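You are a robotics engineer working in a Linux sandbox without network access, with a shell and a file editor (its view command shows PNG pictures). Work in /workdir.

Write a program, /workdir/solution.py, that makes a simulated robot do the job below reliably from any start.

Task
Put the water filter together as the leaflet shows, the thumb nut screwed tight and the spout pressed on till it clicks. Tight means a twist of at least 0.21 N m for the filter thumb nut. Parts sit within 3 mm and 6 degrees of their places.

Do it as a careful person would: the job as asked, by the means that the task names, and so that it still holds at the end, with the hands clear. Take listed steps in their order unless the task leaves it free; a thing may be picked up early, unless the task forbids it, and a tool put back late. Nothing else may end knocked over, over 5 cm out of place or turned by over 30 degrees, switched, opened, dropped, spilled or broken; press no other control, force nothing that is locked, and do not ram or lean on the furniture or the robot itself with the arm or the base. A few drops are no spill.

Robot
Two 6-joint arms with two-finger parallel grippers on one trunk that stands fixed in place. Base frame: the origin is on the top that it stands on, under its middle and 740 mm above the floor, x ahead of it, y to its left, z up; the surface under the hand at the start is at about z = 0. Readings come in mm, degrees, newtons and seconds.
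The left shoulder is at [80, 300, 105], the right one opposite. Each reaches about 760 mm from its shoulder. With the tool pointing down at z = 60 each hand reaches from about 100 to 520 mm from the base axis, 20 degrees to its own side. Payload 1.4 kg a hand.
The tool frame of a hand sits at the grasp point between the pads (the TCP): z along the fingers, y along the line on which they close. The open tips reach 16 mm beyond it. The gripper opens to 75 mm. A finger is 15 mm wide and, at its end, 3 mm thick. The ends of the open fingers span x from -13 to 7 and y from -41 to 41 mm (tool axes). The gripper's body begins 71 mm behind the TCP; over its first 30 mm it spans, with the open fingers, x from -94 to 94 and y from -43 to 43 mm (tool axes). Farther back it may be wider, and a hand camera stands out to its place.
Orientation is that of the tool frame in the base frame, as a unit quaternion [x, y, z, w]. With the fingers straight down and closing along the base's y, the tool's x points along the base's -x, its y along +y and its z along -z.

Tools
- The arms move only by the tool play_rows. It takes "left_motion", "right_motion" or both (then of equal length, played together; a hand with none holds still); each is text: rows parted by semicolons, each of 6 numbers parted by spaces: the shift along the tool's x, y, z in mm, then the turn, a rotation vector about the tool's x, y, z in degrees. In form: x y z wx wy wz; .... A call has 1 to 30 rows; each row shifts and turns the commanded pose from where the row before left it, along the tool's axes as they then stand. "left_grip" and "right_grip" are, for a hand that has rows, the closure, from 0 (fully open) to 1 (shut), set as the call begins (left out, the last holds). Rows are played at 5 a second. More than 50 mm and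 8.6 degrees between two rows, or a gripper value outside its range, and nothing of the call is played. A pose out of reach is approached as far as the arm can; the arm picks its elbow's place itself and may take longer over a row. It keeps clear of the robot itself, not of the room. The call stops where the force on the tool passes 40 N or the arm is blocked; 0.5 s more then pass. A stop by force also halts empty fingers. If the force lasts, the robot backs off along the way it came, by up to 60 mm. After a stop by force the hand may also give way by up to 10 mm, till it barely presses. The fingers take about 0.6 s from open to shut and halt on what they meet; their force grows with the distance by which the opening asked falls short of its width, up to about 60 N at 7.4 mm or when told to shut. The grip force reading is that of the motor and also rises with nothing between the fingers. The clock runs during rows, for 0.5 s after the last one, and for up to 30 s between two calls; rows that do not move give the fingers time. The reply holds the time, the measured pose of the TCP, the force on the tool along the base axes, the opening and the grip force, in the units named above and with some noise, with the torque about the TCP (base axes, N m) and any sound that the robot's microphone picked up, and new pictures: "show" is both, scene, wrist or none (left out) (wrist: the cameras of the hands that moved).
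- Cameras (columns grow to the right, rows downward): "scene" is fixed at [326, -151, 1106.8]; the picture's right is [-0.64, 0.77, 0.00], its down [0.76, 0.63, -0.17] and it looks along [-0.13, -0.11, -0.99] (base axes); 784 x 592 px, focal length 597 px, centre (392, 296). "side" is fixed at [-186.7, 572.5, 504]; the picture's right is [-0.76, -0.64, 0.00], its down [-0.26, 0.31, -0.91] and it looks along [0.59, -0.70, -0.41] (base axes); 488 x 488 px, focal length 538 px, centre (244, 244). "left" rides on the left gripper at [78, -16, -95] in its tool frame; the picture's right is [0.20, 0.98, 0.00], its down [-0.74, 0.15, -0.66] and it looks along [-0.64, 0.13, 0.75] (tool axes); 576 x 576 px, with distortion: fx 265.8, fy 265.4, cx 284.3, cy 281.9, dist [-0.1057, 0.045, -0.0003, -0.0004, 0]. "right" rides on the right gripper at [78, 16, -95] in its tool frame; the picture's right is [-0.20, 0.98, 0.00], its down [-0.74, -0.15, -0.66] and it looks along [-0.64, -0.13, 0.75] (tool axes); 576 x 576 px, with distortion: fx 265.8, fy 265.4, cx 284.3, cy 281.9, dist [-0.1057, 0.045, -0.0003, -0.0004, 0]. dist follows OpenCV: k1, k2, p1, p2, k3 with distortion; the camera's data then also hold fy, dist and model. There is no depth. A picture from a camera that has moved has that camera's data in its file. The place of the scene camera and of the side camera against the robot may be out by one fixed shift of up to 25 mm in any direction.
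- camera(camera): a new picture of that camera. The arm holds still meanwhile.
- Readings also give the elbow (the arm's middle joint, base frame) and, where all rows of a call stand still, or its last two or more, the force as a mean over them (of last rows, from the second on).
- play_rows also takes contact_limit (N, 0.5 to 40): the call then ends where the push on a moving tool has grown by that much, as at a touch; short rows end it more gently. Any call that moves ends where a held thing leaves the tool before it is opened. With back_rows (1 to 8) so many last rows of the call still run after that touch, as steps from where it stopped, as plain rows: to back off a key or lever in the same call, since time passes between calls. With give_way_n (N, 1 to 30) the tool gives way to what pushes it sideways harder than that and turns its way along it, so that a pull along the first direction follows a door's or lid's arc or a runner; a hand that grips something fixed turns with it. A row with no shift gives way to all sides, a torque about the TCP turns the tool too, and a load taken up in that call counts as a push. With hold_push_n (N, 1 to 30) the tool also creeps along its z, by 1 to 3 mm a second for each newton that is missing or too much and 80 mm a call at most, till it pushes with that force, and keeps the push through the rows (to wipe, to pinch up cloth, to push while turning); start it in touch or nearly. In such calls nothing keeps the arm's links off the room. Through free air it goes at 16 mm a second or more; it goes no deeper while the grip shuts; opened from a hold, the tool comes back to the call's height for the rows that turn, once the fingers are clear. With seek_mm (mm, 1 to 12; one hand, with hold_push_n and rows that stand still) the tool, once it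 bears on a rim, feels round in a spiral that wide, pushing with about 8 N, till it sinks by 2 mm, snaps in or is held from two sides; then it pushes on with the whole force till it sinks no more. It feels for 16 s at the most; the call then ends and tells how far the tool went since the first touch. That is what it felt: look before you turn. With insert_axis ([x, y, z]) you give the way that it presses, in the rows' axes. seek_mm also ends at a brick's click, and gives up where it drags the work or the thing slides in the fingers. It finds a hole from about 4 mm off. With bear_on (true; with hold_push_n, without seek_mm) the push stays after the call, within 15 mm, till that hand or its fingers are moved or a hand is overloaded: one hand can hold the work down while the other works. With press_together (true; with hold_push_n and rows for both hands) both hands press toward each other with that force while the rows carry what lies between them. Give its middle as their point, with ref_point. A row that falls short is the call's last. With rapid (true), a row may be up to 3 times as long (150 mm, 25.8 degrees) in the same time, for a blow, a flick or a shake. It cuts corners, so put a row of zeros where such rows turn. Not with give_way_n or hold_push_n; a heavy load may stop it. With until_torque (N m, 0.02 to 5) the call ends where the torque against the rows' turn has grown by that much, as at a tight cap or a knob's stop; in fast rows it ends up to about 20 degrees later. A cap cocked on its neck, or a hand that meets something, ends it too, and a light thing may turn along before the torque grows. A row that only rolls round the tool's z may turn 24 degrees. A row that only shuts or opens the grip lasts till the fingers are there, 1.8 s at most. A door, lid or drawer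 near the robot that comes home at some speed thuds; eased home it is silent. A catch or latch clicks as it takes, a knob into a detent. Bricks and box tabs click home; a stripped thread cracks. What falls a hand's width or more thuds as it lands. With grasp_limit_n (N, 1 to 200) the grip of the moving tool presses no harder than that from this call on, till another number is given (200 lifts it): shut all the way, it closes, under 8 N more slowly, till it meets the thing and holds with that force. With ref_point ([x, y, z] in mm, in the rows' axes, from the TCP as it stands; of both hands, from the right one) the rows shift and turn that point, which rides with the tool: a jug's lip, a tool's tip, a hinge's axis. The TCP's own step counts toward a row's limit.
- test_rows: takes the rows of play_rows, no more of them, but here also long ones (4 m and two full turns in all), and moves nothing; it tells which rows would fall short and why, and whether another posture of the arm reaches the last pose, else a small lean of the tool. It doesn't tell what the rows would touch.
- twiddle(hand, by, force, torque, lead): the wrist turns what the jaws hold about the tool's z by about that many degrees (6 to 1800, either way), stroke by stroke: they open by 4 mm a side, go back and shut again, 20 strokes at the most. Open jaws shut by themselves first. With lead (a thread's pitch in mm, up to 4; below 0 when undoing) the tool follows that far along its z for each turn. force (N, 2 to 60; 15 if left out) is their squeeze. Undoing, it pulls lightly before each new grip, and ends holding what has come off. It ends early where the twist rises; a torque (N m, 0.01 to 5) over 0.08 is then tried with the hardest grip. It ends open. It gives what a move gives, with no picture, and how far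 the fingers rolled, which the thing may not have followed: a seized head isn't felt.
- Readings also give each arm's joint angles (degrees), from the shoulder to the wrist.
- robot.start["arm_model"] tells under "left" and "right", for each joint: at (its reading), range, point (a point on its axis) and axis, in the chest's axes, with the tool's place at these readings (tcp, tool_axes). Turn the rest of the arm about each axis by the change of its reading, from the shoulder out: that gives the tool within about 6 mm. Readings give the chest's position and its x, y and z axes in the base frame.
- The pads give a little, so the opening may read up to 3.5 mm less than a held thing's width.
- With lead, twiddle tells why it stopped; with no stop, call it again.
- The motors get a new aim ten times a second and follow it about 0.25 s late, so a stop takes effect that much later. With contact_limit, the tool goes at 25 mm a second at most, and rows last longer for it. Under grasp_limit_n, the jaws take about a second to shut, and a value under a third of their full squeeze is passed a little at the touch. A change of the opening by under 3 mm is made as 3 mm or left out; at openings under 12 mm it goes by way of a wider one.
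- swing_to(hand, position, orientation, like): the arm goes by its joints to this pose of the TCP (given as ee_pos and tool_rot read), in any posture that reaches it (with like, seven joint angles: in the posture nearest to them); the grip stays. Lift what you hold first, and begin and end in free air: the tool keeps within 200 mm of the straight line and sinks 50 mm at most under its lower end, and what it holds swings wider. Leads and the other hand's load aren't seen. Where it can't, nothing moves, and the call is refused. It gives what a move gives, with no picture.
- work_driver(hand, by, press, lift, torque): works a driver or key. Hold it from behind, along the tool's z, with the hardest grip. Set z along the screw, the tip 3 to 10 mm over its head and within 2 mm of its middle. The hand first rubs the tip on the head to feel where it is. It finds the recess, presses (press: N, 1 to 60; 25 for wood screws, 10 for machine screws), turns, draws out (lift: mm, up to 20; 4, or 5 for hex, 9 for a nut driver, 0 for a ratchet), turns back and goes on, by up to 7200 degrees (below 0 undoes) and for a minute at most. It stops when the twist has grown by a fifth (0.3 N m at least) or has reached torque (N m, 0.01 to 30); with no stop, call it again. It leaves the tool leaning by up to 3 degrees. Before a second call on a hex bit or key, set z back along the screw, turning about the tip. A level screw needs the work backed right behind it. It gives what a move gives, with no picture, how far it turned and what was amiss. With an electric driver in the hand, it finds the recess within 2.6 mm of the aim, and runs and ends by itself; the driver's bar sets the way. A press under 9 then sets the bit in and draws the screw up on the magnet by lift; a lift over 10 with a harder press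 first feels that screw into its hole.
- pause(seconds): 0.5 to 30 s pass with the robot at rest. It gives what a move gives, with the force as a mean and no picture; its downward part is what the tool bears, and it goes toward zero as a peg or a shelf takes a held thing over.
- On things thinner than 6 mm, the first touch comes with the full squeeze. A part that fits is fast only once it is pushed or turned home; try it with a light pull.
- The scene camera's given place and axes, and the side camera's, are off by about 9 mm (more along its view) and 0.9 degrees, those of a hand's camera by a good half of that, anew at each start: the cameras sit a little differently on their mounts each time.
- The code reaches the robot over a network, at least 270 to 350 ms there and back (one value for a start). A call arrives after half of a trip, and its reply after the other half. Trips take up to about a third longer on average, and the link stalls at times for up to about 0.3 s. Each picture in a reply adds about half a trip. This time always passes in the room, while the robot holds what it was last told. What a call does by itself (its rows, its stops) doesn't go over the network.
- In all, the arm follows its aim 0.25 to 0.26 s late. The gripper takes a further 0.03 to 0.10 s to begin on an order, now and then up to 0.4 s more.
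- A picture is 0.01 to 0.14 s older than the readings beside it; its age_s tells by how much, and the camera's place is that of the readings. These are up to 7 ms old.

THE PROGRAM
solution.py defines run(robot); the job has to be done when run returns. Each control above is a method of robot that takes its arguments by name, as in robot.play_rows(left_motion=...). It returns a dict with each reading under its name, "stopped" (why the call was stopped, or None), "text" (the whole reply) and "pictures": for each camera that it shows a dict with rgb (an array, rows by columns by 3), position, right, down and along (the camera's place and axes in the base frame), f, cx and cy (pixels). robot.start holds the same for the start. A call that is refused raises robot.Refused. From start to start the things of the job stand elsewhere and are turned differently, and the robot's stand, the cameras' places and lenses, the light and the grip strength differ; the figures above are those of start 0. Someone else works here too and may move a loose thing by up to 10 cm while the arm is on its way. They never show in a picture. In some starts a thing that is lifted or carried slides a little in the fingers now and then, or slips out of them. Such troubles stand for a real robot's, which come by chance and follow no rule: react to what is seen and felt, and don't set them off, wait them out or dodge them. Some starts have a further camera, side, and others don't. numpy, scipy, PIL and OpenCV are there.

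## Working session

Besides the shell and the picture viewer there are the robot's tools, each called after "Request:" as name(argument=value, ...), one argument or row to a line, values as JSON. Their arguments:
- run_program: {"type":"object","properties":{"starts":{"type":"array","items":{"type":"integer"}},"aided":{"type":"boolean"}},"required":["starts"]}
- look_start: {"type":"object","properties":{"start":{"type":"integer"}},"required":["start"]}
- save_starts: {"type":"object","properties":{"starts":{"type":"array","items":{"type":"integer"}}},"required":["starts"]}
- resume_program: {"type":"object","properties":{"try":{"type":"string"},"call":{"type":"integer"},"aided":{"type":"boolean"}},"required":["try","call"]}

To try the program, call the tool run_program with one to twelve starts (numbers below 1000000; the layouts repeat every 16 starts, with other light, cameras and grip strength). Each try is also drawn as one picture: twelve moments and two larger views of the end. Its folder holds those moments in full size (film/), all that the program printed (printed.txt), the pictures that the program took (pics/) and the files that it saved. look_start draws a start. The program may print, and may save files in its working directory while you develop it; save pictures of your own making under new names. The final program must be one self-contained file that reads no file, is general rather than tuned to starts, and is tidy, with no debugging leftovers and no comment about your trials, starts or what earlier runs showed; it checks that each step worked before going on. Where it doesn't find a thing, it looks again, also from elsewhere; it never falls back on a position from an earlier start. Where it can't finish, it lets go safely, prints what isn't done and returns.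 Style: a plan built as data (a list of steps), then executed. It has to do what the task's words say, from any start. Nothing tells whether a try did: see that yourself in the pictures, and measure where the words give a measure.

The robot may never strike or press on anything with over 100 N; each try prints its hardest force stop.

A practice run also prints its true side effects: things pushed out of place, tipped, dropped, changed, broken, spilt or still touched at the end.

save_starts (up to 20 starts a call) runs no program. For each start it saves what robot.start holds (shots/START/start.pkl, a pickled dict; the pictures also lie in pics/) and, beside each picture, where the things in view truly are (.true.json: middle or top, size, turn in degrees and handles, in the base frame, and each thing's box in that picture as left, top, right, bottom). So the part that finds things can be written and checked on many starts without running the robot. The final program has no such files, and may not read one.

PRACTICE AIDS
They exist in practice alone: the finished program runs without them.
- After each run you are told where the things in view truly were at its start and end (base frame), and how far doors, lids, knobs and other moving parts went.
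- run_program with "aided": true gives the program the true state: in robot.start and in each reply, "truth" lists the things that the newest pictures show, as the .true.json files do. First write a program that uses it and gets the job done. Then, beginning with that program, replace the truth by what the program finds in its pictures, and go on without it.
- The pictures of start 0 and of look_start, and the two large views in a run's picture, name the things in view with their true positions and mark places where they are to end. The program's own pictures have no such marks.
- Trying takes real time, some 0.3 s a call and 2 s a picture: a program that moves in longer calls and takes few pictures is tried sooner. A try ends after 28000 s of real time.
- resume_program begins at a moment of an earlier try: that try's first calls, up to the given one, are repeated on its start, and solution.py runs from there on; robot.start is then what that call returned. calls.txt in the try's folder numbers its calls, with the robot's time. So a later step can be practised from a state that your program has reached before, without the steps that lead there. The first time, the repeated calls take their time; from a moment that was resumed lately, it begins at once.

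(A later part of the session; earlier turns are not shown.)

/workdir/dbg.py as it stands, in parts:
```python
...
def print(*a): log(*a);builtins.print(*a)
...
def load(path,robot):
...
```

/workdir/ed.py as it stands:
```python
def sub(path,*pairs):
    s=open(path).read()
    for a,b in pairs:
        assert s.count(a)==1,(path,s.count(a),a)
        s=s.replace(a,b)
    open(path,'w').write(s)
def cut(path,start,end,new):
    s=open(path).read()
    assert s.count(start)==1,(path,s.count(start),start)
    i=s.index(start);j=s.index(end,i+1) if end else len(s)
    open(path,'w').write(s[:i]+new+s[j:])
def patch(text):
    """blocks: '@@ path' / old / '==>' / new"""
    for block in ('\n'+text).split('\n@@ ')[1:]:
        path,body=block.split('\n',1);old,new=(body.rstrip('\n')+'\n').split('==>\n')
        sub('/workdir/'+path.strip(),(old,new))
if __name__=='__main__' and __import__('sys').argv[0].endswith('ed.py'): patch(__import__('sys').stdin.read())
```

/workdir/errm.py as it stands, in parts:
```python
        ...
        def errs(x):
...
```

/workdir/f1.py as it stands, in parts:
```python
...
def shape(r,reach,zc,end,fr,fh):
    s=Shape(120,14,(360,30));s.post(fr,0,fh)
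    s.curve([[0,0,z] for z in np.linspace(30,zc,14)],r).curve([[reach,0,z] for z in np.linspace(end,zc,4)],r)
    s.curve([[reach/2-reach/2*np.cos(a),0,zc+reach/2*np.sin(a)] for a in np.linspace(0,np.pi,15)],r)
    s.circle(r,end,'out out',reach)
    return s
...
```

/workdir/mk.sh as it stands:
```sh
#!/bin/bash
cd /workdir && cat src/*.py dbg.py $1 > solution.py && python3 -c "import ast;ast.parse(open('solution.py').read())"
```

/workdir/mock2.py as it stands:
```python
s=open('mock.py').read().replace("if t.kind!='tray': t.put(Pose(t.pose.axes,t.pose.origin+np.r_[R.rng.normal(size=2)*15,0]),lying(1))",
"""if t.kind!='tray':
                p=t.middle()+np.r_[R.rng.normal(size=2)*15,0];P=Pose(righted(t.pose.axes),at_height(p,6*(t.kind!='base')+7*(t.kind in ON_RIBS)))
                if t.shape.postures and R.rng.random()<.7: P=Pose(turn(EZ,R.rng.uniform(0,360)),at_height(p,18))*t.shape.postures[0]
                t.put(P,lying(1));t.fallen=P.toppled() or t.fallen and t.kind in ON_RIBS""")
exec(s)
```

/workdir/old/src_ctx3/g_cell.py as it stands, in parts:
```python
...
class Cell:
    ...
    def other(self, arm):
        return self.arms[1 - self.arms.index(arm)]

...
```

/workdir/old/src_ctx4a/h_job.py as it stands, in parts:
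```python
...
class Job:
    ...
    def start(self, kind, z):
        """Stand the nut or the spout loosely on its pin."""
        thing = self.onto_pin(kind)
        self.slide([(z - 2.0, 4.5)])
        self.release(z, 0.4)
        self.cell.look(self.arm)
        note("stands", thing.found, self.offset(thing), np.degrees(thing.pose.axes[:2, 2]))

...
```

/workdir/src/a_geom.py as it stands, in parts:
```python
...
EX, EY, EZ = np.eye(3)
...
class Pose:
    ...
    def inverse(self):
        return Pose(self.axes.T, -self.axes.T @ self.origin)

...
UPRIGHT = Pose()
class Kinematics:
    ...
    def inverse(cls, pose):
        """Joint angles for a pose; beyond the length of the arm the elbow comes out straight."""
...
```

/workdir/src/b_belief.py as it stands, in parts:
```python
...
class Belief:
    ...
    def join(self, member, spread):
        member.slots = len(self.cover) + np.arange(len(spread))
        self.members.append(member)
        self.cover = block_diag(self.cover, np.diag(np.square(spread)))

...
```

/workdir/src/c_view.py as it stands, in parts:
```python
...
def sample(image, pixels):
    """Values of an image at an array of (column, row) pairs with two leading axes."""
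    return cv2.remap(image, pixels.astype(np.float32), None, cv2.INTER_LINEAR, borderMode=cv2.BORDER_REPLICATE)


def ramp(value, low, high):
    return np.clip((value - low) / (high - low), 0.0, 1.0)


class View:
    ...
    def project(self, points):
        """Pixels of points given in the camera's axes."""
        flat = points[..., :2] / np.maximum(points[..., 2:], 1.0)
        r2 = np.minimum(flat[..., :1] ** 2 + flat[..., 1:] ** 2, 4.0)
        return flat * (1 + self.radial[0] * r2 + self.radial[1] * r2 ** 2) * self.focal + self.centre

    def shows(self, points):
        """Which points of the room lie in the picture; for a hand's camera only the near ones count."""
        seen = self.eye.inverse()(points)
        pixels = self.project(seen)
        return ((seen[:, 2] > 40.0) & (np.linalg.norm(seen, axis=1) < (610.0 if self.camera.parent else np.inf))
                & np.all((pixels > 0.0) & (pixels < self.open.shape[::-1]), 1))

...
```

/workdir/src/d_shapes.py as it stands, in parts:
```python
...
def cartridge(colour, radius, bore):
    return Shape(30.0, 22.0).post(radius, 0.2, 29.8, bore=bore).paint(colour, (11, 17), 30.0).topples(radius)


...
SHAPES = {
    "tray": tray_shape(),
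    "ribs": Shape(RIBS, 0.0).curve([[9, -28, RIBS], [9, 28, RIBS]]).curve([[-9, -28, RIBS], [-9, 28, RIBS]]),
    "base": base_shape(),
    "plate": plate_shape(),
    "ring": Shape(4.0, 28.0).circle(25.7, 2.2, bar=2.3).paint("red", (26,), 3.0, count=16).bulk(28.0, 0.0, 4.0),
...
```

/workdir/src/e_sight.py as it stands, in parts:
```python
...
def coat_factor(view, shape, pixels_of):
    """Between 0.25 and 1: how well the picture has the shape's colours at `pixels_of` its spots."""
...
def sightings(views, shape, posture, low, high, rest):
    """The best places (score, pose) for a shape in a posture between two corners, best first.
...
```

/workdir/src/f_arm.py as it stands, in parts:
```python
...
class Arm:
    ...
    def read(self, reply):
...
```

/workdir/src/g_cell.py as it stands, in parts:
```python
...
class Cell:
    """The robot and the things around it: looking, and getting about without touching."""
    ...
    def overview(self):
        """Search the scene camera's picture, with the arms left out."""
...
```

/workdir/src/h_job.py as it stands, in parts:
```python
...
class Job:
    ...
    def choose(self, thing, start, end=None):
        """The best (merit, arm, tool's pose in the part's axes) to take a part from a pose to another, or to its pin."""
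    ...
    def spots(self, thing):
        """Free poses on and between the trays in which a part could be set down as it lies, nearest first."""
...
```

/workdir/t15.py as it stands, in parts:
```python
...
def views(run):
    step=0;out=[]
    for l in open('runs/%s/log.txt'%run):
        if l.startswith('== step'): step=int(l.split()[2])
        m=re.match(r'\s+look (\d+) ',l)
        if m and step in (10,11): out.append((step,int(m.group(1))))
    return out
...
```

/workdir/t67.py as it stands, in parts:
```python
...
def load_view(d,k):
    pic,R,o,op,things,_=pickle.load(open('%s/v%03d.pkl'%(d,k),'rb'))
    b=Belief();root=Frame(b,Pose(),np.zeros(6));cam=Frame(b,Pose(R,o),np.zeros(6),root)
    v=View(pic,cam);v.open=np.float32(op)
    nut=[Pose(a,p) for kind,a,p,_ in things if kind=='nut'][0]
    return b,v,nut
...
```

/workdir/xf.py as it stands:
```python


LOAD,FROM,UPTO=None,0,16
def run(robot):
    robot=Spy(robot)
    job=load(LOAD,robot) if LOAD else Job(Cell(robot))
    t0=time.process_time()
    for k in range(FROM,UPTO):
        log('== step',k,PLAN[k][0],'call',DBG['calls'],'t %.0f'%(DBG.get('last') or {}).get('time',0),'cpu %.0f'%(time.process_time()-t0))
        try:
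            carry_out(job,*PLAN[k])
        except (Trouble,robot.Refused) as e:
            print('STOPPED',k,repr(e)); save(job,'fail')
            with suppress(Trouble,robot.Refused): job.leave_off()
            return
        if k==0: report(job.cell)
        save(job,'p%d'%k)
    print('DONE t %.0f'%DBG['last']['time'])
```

```bash
cd /workdir && grep -v choose runs/055_start150/log.txt | awk '/== step 7/,0' | cut -c1-200 | head -50; grep -n "mineral" runs/055_start150/log.txt | grep spotted | head -3
```

```text
== step 7 fit the mineral cartridge call 148 t 410 cpu 35
   spotted mineral cartridge 0.41 [ 505.2 -438.9   22.7] -93
   look 49 c150 r g0.01 jump [-0.   0.6 -0.3  0.1  0.1  0. ] tr10 MI8
   look 50 c151 r g0.00 jump [ 0.  0. -0.  0. -0. -0.] tr10 mi7
fit the mineral cartridge: the mineral cartridge does not show where it was
   look 51 c157 r g0.00 jump [ 0.3 -0.6  0.3 -0.1 -0.1  0. ] ba7 tr10 MI5
   spotted mineral cartridge 0.42 [ 493.1 -352.8   21.8] -180
   look 52 c161 r g0.01 jump [ 0.1  0.   0.3 -0.  -0.1  0. ] ba6 tr10 RI5 ca6
   spotted mineral cartridge 0.55 [ 526.  -352.3    0. ] 0
   look 53 c164 r g0.01 jump [-0.  0. -0.  0.  0.  0.] MI6
   look 54 c165 r g0.01 jump [-0.  0. -0.  0.  0.  0.] mi6
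fit the mineral cartridge: the mineral cartridge does not show where it was
   spotted mineral cartridge 0.40 [ 595.  -221.4   22.3] 103
   look 55 c170 r g0.00 jump [-0.1 -0.1  0.1 -0.  -0.   0.1] tr8 MI4
   look 56 c171 r g0.00 jump [-0.   0.1  0.1  0.   0.   0. ] tr9 mi6
fit the mineral cartridge: the mineral cartridge does not show where it was
   spotted mineral cartridge 0.38 [ 515.6 -294.7   21.3] 7
   look 57 c177 r g0.01 jump [ 0.2  0.1 -0.1 -0.  -0.   0. ] ba7 MI6 re9 RI5 di10 di7 di5 CA5 sp8
   spotted mineral cartridge 0.37 [ 559.6 -249.3   21.1] -109
   look 58 c181 r g0.01 jump [ 0.3  0.1 -0.3  0.   0.  -0.1] ba8 MI5 re7 ri8 di10 DI5 di8 ca7
   spotted mineral cartridge 0.39 [ 546.3 -237.7   25.4] 5
   look 59 c183 r g0.01 jump [-0.4  0.2  0.3  0.   0.1 -0. ] ba8 MI7 re9 ri7 di10 di8 DI6 ca8
   look 60 c184 r g0.01 jump [ 0. -0. -0. -0.  0. -0.] ba8 mi7 re9 ri7 di10 di9 DI6 ca8
fit the mineral cartridge: the mineral cartridge does not show where it was
   spotted mineral cartridge 0.38 [ 562.6 -167.4   22.7] 158
   look 61 c191 r g0.01 jump [-0.  -0.1 -0.1 -0.   0.   0. ] ba8 MI4 re10 ri6 di10 di8 DI4 CA4 sp8
   look 62 c194 r g0.01 jump [ 0.1  0.2 -0.1  0.1  0.  -0. ] ba8 MI3 re8 ri6 di10 di7 di8 ca7
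   spotted mineral cartridge 0.52 [ 620.3 -259.5   23.1] -83
   look 63 c196 r g0.00 jump [ 0.1 -0.2 -0.3 -0.1 -0.1 -0. ] 
   look 64 c198 r g0.00 jump [-0. -0.  0. -0.  0. -0.] MI6
fit the mineral cartridge: the mineral cartridge does not show where it was
  ! 199 play_rows ["row 1 (row 1: the arm can't take that pose from this posture; short by 0.0 mm and 3.0 degrees)"]
   spotted mineral cartridge 0.49 [ 648.7 -241.8   24.1] -83
   look 65 c203 r g0.00 jump [ 0.   0.1 -0.1  0.   0.  -0.1] 
   look 66 c205 r g0.00 jump [-0.3 -0.5 -0.1 -0.1  0.1 -0. ] ba8 MI3 re9 RI5 di10 di8 DI4 ca6
   spotted mineral cartridge 0.45 [ 621.1 -332.    25. ] -0
   look 67 c209 r g0.00 jump [ 0.5 -0.1 -0.  -0.  -0.1 -0.1] ba8 re8 ri7 di10 di7 DI4 ca8
   look 68 c211 r g0.00 jump [-0.  -0.2 -0.  -0.  -0.  -0.1] MI3
fit the mineral cartridge: the mineral cartridge does not show where it was
   spotted mineral cartridge 0.45 [ 647.2 -242.2   23.7] -84
   look 69 c216 r g0.00 jump [ 0.   0.1 -0.   0.   0.   0. ] 
   spotted mineral cartridge 0.37 [ 682.5 -139.7   22.6] 130
   look 70 c218 r g0.00 jump [-0.3 -0.1 -0.1 -0.   0.1  0.1] ba7 MI4 re9 RI4 di10 di8 DI4 ca7
   spotted mineral cartridge 0.38 [ 586.7 -213.7   21. ] 1
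   look 71 c221 r g0.00 jump [ 0.1  0.2 -0.   0.  -0.  -0. ] ba8 MI5 re10 RI5 di10 di9 di9 CA5
   spotted mineral cartridge 0.50 [ 687.1 -251.3   24. ] -78
   look 72 c223 r g0.00 jump [ 0.   0.  -0.1 -0.   0.   0. ] MI6
   look 73 c224 r g0.00 jump [ 0. -0. -0. -0.  0. -0.] mi6
fit the mineral cartridge: the mineral cartridge does not show where it was
   look 74 c230 r g0.00 jump [ 0.  -0.1  0.1  0.  -0.  -0. ] ba8 MI5 re9 RI6 di10 ca8
5:   spotted mineral cartridge 0.96 [ 400.4 -480.3    6. ] 0
143:   spotted mineral cartridge 0.41 [ 505.2 -438.9   22.7] -93
148:   spotted mineral cartridge 0.42 [ 493.1 -352.8   21.8] -180
```

```bash
cd /workdir && sed -n 120,143p runs/055_start150/log.txt | cut -c1-220; cat > t70.py <<'EOF'
from t67 import *
import sys
d='/workdir/runs/055_start150'
for k in range(44,56):
    pic,R,o,op,things,_=pickle.load(open('%s/v%03d.pkl'%(d,k),'rb'))
    b,v,_=load_view(d,k)
    sh=SHAPES['mineral cartridge']
    P=np.array([[331.,-464,6]])
    if not v.shows(P)[0]: print(k,'not shown'); continue
    s=sightings([v],sh,UPRIGHT,np.array([300,-495.]),np.array([360,-435.]),lambda p:p+[0,0,6.])
    if not s: print(k,'none'); continue
    sc,p=s[0]
    back=v.eye.inverse()
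    cf=coat_factor(v,sh,lambda spots:v.project(back(p(spots)))[None])
    px=v.project(back(p(sh.coats[0][1])))[None]
    pixels = v.smooth[::6, ::6].reshape(-1, 3);light = pixels.mean(1)
    plain = (np.ptp(pixels, axis=1) < 0.25 * light) & (light > np.median(light))
    print(k,'%.2f'%sc,p.origin,cf,sample(v.smooth,px)[0].mean(0),np.median(pixels[plain],0),sample(v.open,px).mean(),'dist %.0f'%np.linalg.norm(v.eye.origin-p.origin))
print([(kind,p.round()) for kind,a,p,_ in things])
EOF
OMP_NUM_THREADS=1 python3 t70.py
```

```text
   seat True 0.85 [-0.3 -0.1 66.1]
saved p5 at call 128
== step 6 fit the third strainer disc call 128 t 361 cpu 32
   choose disc [-16.7 -16.7 -16.7 -16.7   6.    7.3   6.7   6.2]
   look 42 c130 r g0.00 jump [ 0.1  0.  -0.3  0.   0.   0. ] tr8 di10
   look 43 c132 r g0.00 jump [0.  0.1 0.  0.  0.  0. ] tr9 di10
   at [ 0.6 -1.1  1.   1.   0.1 -1.5]
   gap 43.3
   look 44 c136 r g0.00 jump [-0.   0.1 -0.   0.   0.   0. ] tr9 di9
   in hand [ 0.7 -0.1  0.9 -0.2 -1.5 -1.2] [-0.8  0.7]
   look 45 c138 r g0.01 jump [-0.   0.2 -0.   0.   0.   0. ] ba8 tr10 re8 ri8 di10 di8 di6 ca8 sp9
   to 172.0 c139 [  0.8  -0.2 171. ] sd [0.7 0.3 0.5] tilt [ 1.4 -0.1] F [ 1.2 -0.2  2.3]
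   look 46 c140 r g0.01 jump [-0.1  0.4  0.2  0.1 -0.   0. ] ba8 tr9 re8 ri9 di9 di8 di8 ca7 sp9
   to settled c141 [  0.8  -0.1 168.5] sd [0.7 0.3 0.5] tilt [0.2 0.1] F [ 4.1 -0.8  2.5]
   to 155.0 c142 [  0.8  -0.2 154.3] sd [0.7 0.3 0.5] tilt [0.8 0.1] F [ 1.7 -0.2  1.2]
   look 47 c143 r g0.01 jump [ 0.   0.1 -0.  -0.  -0.   0.1] ba8 tr9 re8 ri8 di10 di8 di8 ca7 sp9
   to 124.0 c144 [  0.4  -0.3 125.4] sd [0.7 0.2 0.5] tilt [0.  0.2] F [5.  0.1 1.7]
   to 97.0 c145 [ 0.  -0.1 96.1] sd [0.8 0.3 0.5] tilt [0.2 0. ] F [0.  0.4 2.4]
   look 48 c148 r g0.01 jump [ 0.2 -0.2  0.1  0.  -0.1 -0.1] ba8 tr10 re9 ri8 di10 di9 di9 ca7 sp9
   seat True 0.97 [ 0.1 -0.4 95.5]
saved p6 at call 148
== step 7 fit the mineral cartridge call 148 t 410 cpu 35
   choose mineral cartridge [-16.7 -16.7 -16.7 -16.7   8.    7.5   7.    6.5]
   spotted mineral cartridge 0.41 [ 505.2 -438.9   22.7] -93
44 not shown
45 not shown
46 not shown
47 not shown
48 not shown
49 0.35 [ 337.11 -461.56    6.  ] [0.4] [155.98 146.27 128.  ] [196.69 191.19 182.07] 1.0 dist 171
50 0.35 [ 337.11 -461.56    6.  ] [0.4] [155.46 145.78 127.61] [196.1  190.78 181.74] 1.0 dist 171
51 0.74 [ 337.47 -462.73    6.  ] [0.78] [165.01 155.9  139.49] [185.58 182.28 172.27] 1.0 dist 289
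52 0.51 [ 337.77 -463.1     6.  ] [0.65] [172.88 165.23 150.41] [209.66 204.83 194.18] 0.7675781 dist 378
53 not shown
54 not shown
55 not shown
[('base', array([ 362., -221.,   -0.])), ('tray', array([290.,  86.,   0.])), ('tray', array([ 338., -537.,   -0.])), ('mineral cartridge', array([ 595., -221.,   22.])), ('resin cartridge', array([ 362., -221.,   66.])), ('lid', array([289.,  85.,   6.])), ('ring', array([ 362., -221.,   21.])), ('disc', array([ 362., -221.,   95.])), ('disc', array([ 362., -221.,   59.])), ('disc', array([ 361., -221.,   23.])), ('carbon cartridge', array([ 362., -221.,   30.])), ('nut', array([233.,  11.,   6.])), ('ribs', array([213., 118.,   0.])), ('sleeve', array([355., 161.,   6.])), ('spout', array([382.,  49.,   6.])), ('ribs', array([ 268., -608.,    0.])), ('ribs', array([ 268., -540.,    0.])), ('ribs', array([ 268., -472.,    0.]))]
```

```bash
cd /workdir && python3 - <<'EOF'
import json,glob,numpy as np
rows=[]
for d in sorted(glob.glob('shots/*'),key=lambda s:int(s.split('/')[1]) if s.split('/')[1].isdigit() else -1):
    f=glob.glob(d+'/pics/*scene.true.json')
    if not f: continue
    t=json.load(open(f[0]))
    t=t if isinstance(t,list) else t.get('things',t)
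    if d.endswith('/0'): print([ (x.get('name'),) for x in t]); print([x for x in t if 'leaf' in x['name']])
    L=[x for x in t if 'leaf' in x['name']]
    T=[x for x in t if 'tray' in x['name']]
    B=[x for x in t if 'base' in x['name']]
    if L and len(T)==2 and B:
        g=lambda x:x.get('middle') or x.get('top')
        n=int(d.split('/')[1])
        if n<32: print(n,np.round(g(L[0])),L[0].get('size'),L[0].get('turn'),'trays',[np.round(g(x)[:2]) for x in T],'base',np.round(g(B[0])[:2]),'d %.0f'%(g(L[0])[0]-max(g(x)[0] for x in T)))
        rows.append((g(L[0])[0],g(L[0])[0]-max(g(x)[0] for x in T),g(L[0])[0]-g(B[0])[0],g(L[0])[1]-g(B[0])[1]))
r=np.array(rows);print(r.min(0),r.max(0))
EOF
```

```text
[('filter base',), ('seal ring',), ('strainer disc',), ('carbon cartridge',), ('strainer disc',), ('resin cartridge',), ('strainer disc',), ('mineral cartridge',), ('filter sleeve',), ('filter lid',), ('filter thumb nut',), ('filter spout',), ('cartridge tray',), ('small washing tub',), ('small yellow t-shirt',), ('housing tray',)]
[]AttributeError: 'NoneType' object has no attribute 'rint'

The above exception was the direct cause of the following exception:

Traceback (most recent call last):
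  File "<stdin>", line 15, in <module>
TypeError: loop of ufunc does not support argument 0 of type NoneType which has no callable rint method
```

```bash
cd /workdir && python3 - <<'EOF'
import json,glob,numpy as np
rows=[];once=True
for d in sorted(glob.glob('shots/*'),key=lambda s:int(s.split('/')[1]) if s.split('/')[1].isdigit() else -1):
    t={}
    for f in glob.glob(d+'/pics/*.true.json'):
        u=json.load(open(f)); u=u if isinstance(u,list) else u.get('things',u)
        for x in u: t[x['name']]=x
    L=[x for k,x in t.items() if 'leaf' in k]
    T=[x for k,x in t.items() if 'tray' in k]
    B=[x for k,x in t.items() if 'base' in k]
    if L and once: print(L,T[:1]);once=False
    def g(x):
        for k,v in x.items():
            if isinstance(v,list) and len(v)==3 and 'size' not in k: return v
    if L and len(T)==2 and B:
        n=int(d.split('/')[1])
        if n<20: print(n,np.round(g(L[0])),[v for k,v in L[0].items() if 'size' in k or 'turn' in k],'trays',[np.round(g(x)[:2]) for x in T],'base',np.round(g(B[0])[:2]),'d %.0f'%(g(L[0])[0]-max(g(x)[0] for x in T)))
        rows.append((g(L[0])[0],g(L[0])[0]-max(g(x)[0] for x in T),g(L[0])[0]-g(B[0])[0],g(L[0])[1]-g(B[0])[1],g(L[0])[0]-np.mean([g(x)[0] for x in T]),g(L[0])[1]-np.mean([g(x)[1] for x in T])))
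r=np.array(rows);print(len(r),r.min(0).round(),r.max(0).round())
EOF
```

```text
[{'name': 'filter leaflet', 'centre': [569.0, 158.0, 133.0], 'size': [420.0, 193.0, 265.0], 'yaw': -90.0, 'tilt': 0, 'foot_top_z': [0.0, 265.0], 'box': [-50, 184, 347, 615]}] [{'name': 'cartridge tray', 'centre': [330.0, -240.0, 9.0], 'size': [230.0, 270.0, 18.0], 'yaw': -90.0, 'tilt': 0, 'foot_top_z': [0.0, 18.0]}]
3 [569. 158. 133.] [[420.0, 193.0, 265.0]] trays [array([ 330., -240.]), array([291., 384.])] base [326.  80.] d 239
4 [ 535. -339.  133.] [[420.0, 193.0, 265.0]] trays [array([225.,  79.]), array([ 280., -540.])] base [ 285. -258.] d 255
11 [ 597. -111.  133.] [[420.0, 193.0, 265.0]] trays [array([280., 173.]), array([ 330., -440.])] base [ 382. -215.] d 267
13 [ 588. -161.  133.] [[420.0, 193.0, 265.0]] trays [array([ 330., -440.]), array([283., 145.])] base [ 321. -220.] d 258
19 [569. 158. 133.] [[420.0, 193.0, 265.0]] trays [array([ 330., -240.]), array([291., 384.])] base [326.  80.] d 239
23 [ 535.  239.  215.  -81.  258. -108.] [597. 267. 267. 104. 292.  86.]
```

View /workdir/runs/055_start150/o051.png

```text
The path /workdir/runs/055_start150/o051.png does not exist. Please provide a valid path.
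```

```bash
cd /workdir && cp -r src old/src_ctx13a && python3 ed.py <<'EOF'
@@ src/c_view.py
                "white": ramp(value, 0.8, 1.1) * ramp(rich, 0.3, 0.2),
==>
                "white": ramp(value, 0.8, 1.1) * ramp(rich, 0.3, 0.2),
                "pale": ramp(value, 0.65, 0.95) * ramp(rich, 0.33, 0.23),
@@ src/d_shapes.py
    "mineral cartridge": cartridge("white", 22.3, 6.4),
==>
    "mineral cartridge": cartridge("pale", 22.3, 6.4),
@@ src/g_cell.py
        """Good sightings of a thing; the clear sleeve and the shiny spout take several close views."""
==>
        """Good sightings of a thing; the clear sleeve and the shiny spout take several close views.

        Unless it has fallen, it is first sought upright. Behind the trays, the leaflet's drawings look much like parts.
        """
@@ src/g_cell.py
        if thing.confirmed and view.camera is not self.scene and len(thing.clues) != 1:
            found += [(score - 0.08, pose) for posture in shape.postures
                      for score, pose in sightings(views[-1:], shape, posture, low, high, rest) if score > 0.44]
        return found
==>
        if thing.confirmed and (thing.fallen or len(thing.hints) > 4) and view.camera is not self.scene and len(thing.clues) != 1:
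            found += [(score - 0.08, pose) for posture in shape.postures
                      for score, pose in sightings(views[-1:], shape, posture, low, high, rest) if score > 0.44]
        behind = max((other.pose.origin[0] + 135.0 for other in known if other.kind == "tray"), default=np.inf)
        return [(score, pose) for score, pose in found if score > 0.65 or pose(shape.height / 2.0 * EZ)[0] < behind]
@@ src/h_job.py
        for spot in self.spots(thing):
            merit, arm, grasp = self.choose(thing, thing.pose, spot)
==>
        for spot in self.spots(thing) if self.choose(thing, thing.pose, thing.pose)[0] > 0.0 else ():
            merit, arm, grasp = self.choose(thing, thing.pose, spot)
EOF
ls t*.py | tr '\n' ' '; grep -l "start.pkl" t*.py | tr '\n' ' '; ls runs/055_start150 | head -8
```

```text
t1.py t10.py t11.py t12.py t13.py t14.py t15.py t16.py t17.py t18.py t19.py t2.py t20.py t21.py t22.py t23.py t24.py t25.py t26.py t27.py t28.py t29.py t3.py t30.py t31.py t32.py t33.py t34.py t35.py t36.py t37.py t38.py t39.py t4.py t40.py t41.py t42.py t43.py t44.py t45.py t46.py t47.py t48.py t49.py t5.py t50.py t51.py t52.py t53.py t54.py t55.py t56.py t57.py t58.py t59.py t6.py t60.py t61.py t62.py t63.py t63n.py t64.py t65.py t66.py t67.py t68.py t69.py t7.py t70.py t71.py t72.py t73.py t74.py t75.py t8.py t9.py t2.py t29.py t3.py t36.py t40.py t48.py t49.py t50.py t54.py t55.py t56.py t6.py t7.py calls.txt
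fail.pkl
film
film.png
joints.pkl
log.txt
o000_l.jpg
o001_l.jpg
```

```bash
cd /workdir && OMP_NUM_THREADS=1 python3 t70.py | grep -v "not shown" | cut -c1-150 | head -4; cat > t80.py <<'EOF'
import glob,re,pickle,sys,json
src=''.join(open(f).read() for f in sorted(glob.glob(sys.argv[1]+'/*.py')))
exec(src)
LOG=[]
def note(*a): LOG.append(a)
class R:
    def __init__(s,st): s.start=st
    def camera(s,camera): return s.start
for d in sorted(glob.glob('shots/*'),key=lambda s:int(s.split('/')[1])):
    st=pickle.load(open(d+'/start.pkl','rb'))
    t=json.load(open(glob.glob(d+'/pics/*scene.true.json')[0]));t=t if isinstance(t,list) else t['things']
    LOG.clear()
    c=Cell(R(st));c.overview()
    out=[];errs={}
    for th in c.things:
        key={'ring':'ring','disc':'disc','nut':'nut','lid':'filter lid','base':'base'}.get(th.kind,th.kind)
        e=[th.pose.origin[:2]-x['centre'][:2] for x in t if key in x['name'] and ('tray' in key or 'tray' not in x['name'])]
        if e: errs[th]=min(e,key=np.linalg.norm)
    med=np.median(list(errs.values()),0)
    bad=[(th.kind,int(np.linalg.norm(e-med))) for th,e in errs.items() if np.linalg.norm(e-med)>(30 if th.kind in('base','tray') else 18)]
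    m=[a[2] for a in LOG if a[0]=='spotted' and 'mineral' in a[1]]
    print(d[6:],len(c.things),m,bad,'' if any('mineral' in x['name'] for x in t) else 'hidden',flush=True)
EOF
(OMP_NUM_THREADS=1 python3 t80.py old/src_ctx13a > v/r_old.txt 2>&1 &) ; OMP_NUM_THREADS=1 timeout 560 python3 t80.py src > v/r_new.txt 2>&1; sleep 5; paste v/r_old.txt v/r_new.txt | awk -F'\t' '$1!=$2' | head -70; wc -l v/r_new.txt; grep -c "(" v/r_old.txt v/r_new.txt
```

```text
49 0.73 [ 336.96 -461.71    6.  ] [0.85] [155.36 145.7  127.4 ] [196.69 191.19 182.07] 1.0 dist 171
50 0.73 [ 336.96 -461.41    6.  ] [0.87] [156.   146.33 128.13] [196.1  190.78 181.74] 1.0 dist 171
51 0.95 [ 337.77 -462.73    6.  ] [1.] [165.02 155.9  139.43] [185.58 182.28 172.27] 1.0 dist 289
52 0.79 [ 338.06 -463.1     6.  ] [1.] [173.2  165.51 150.67] [209.66 204.83 194.18] 0.7753906 dist 378
11 11 [] [] 	11 12 ['0.54'] [] 
13 11 ['0.49'] [] 	13 11 ['0.63'] [] 
27 11 ['0.86'] [] 	27 11 ['0.87'] [] 
109 12 ['0.46'] [] 	109 12 ['0.60'] [] 
205 11 [] [] 	205 12 ['0.49'] [] 
235 12 ['0.67'] [('base', 36)] 	235 12 ['0.85'] [('base', 36)] 
237 12 ['0.47'] [] 	237 12 ['0.64'] [] 
92 v/r_new.txt
v/r_old.txt:10
v/r_new.txt:10
```

```bash
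cd /workdir && ./mk.sh xf.py && OMP_NUM_THREADS=1 timeout 560 python3 mock2.py 031_start35/p0 1 0.05 3 4 2>&1 | tail -12 | cut -c1-200
```

```text
fit the second strainer disc: the left arm was stopped (held thing left)
fit the resin cartridge: the resin cartridge does not show where it was
fit the mineral cartridge: the left arm was stopped (held thing left)
set the thumb nut on the rod: the left arm was stopped (held thing left)
set the thumb nut on the rod: the left arm was stopped (force)
run the thumb nut down: the left arm was stopped (force)
screw the thumb nut tight: the nut has left the fingers
The thumb nut is tight: 0.35 N m.
set the spout on its nipple: the left arm was stopped (held thing left)
set the spout on its nipple: the left arm was stopped (held thing left)
press the spout on: the fingers did not get the spout
4 DONE 494 20s
```

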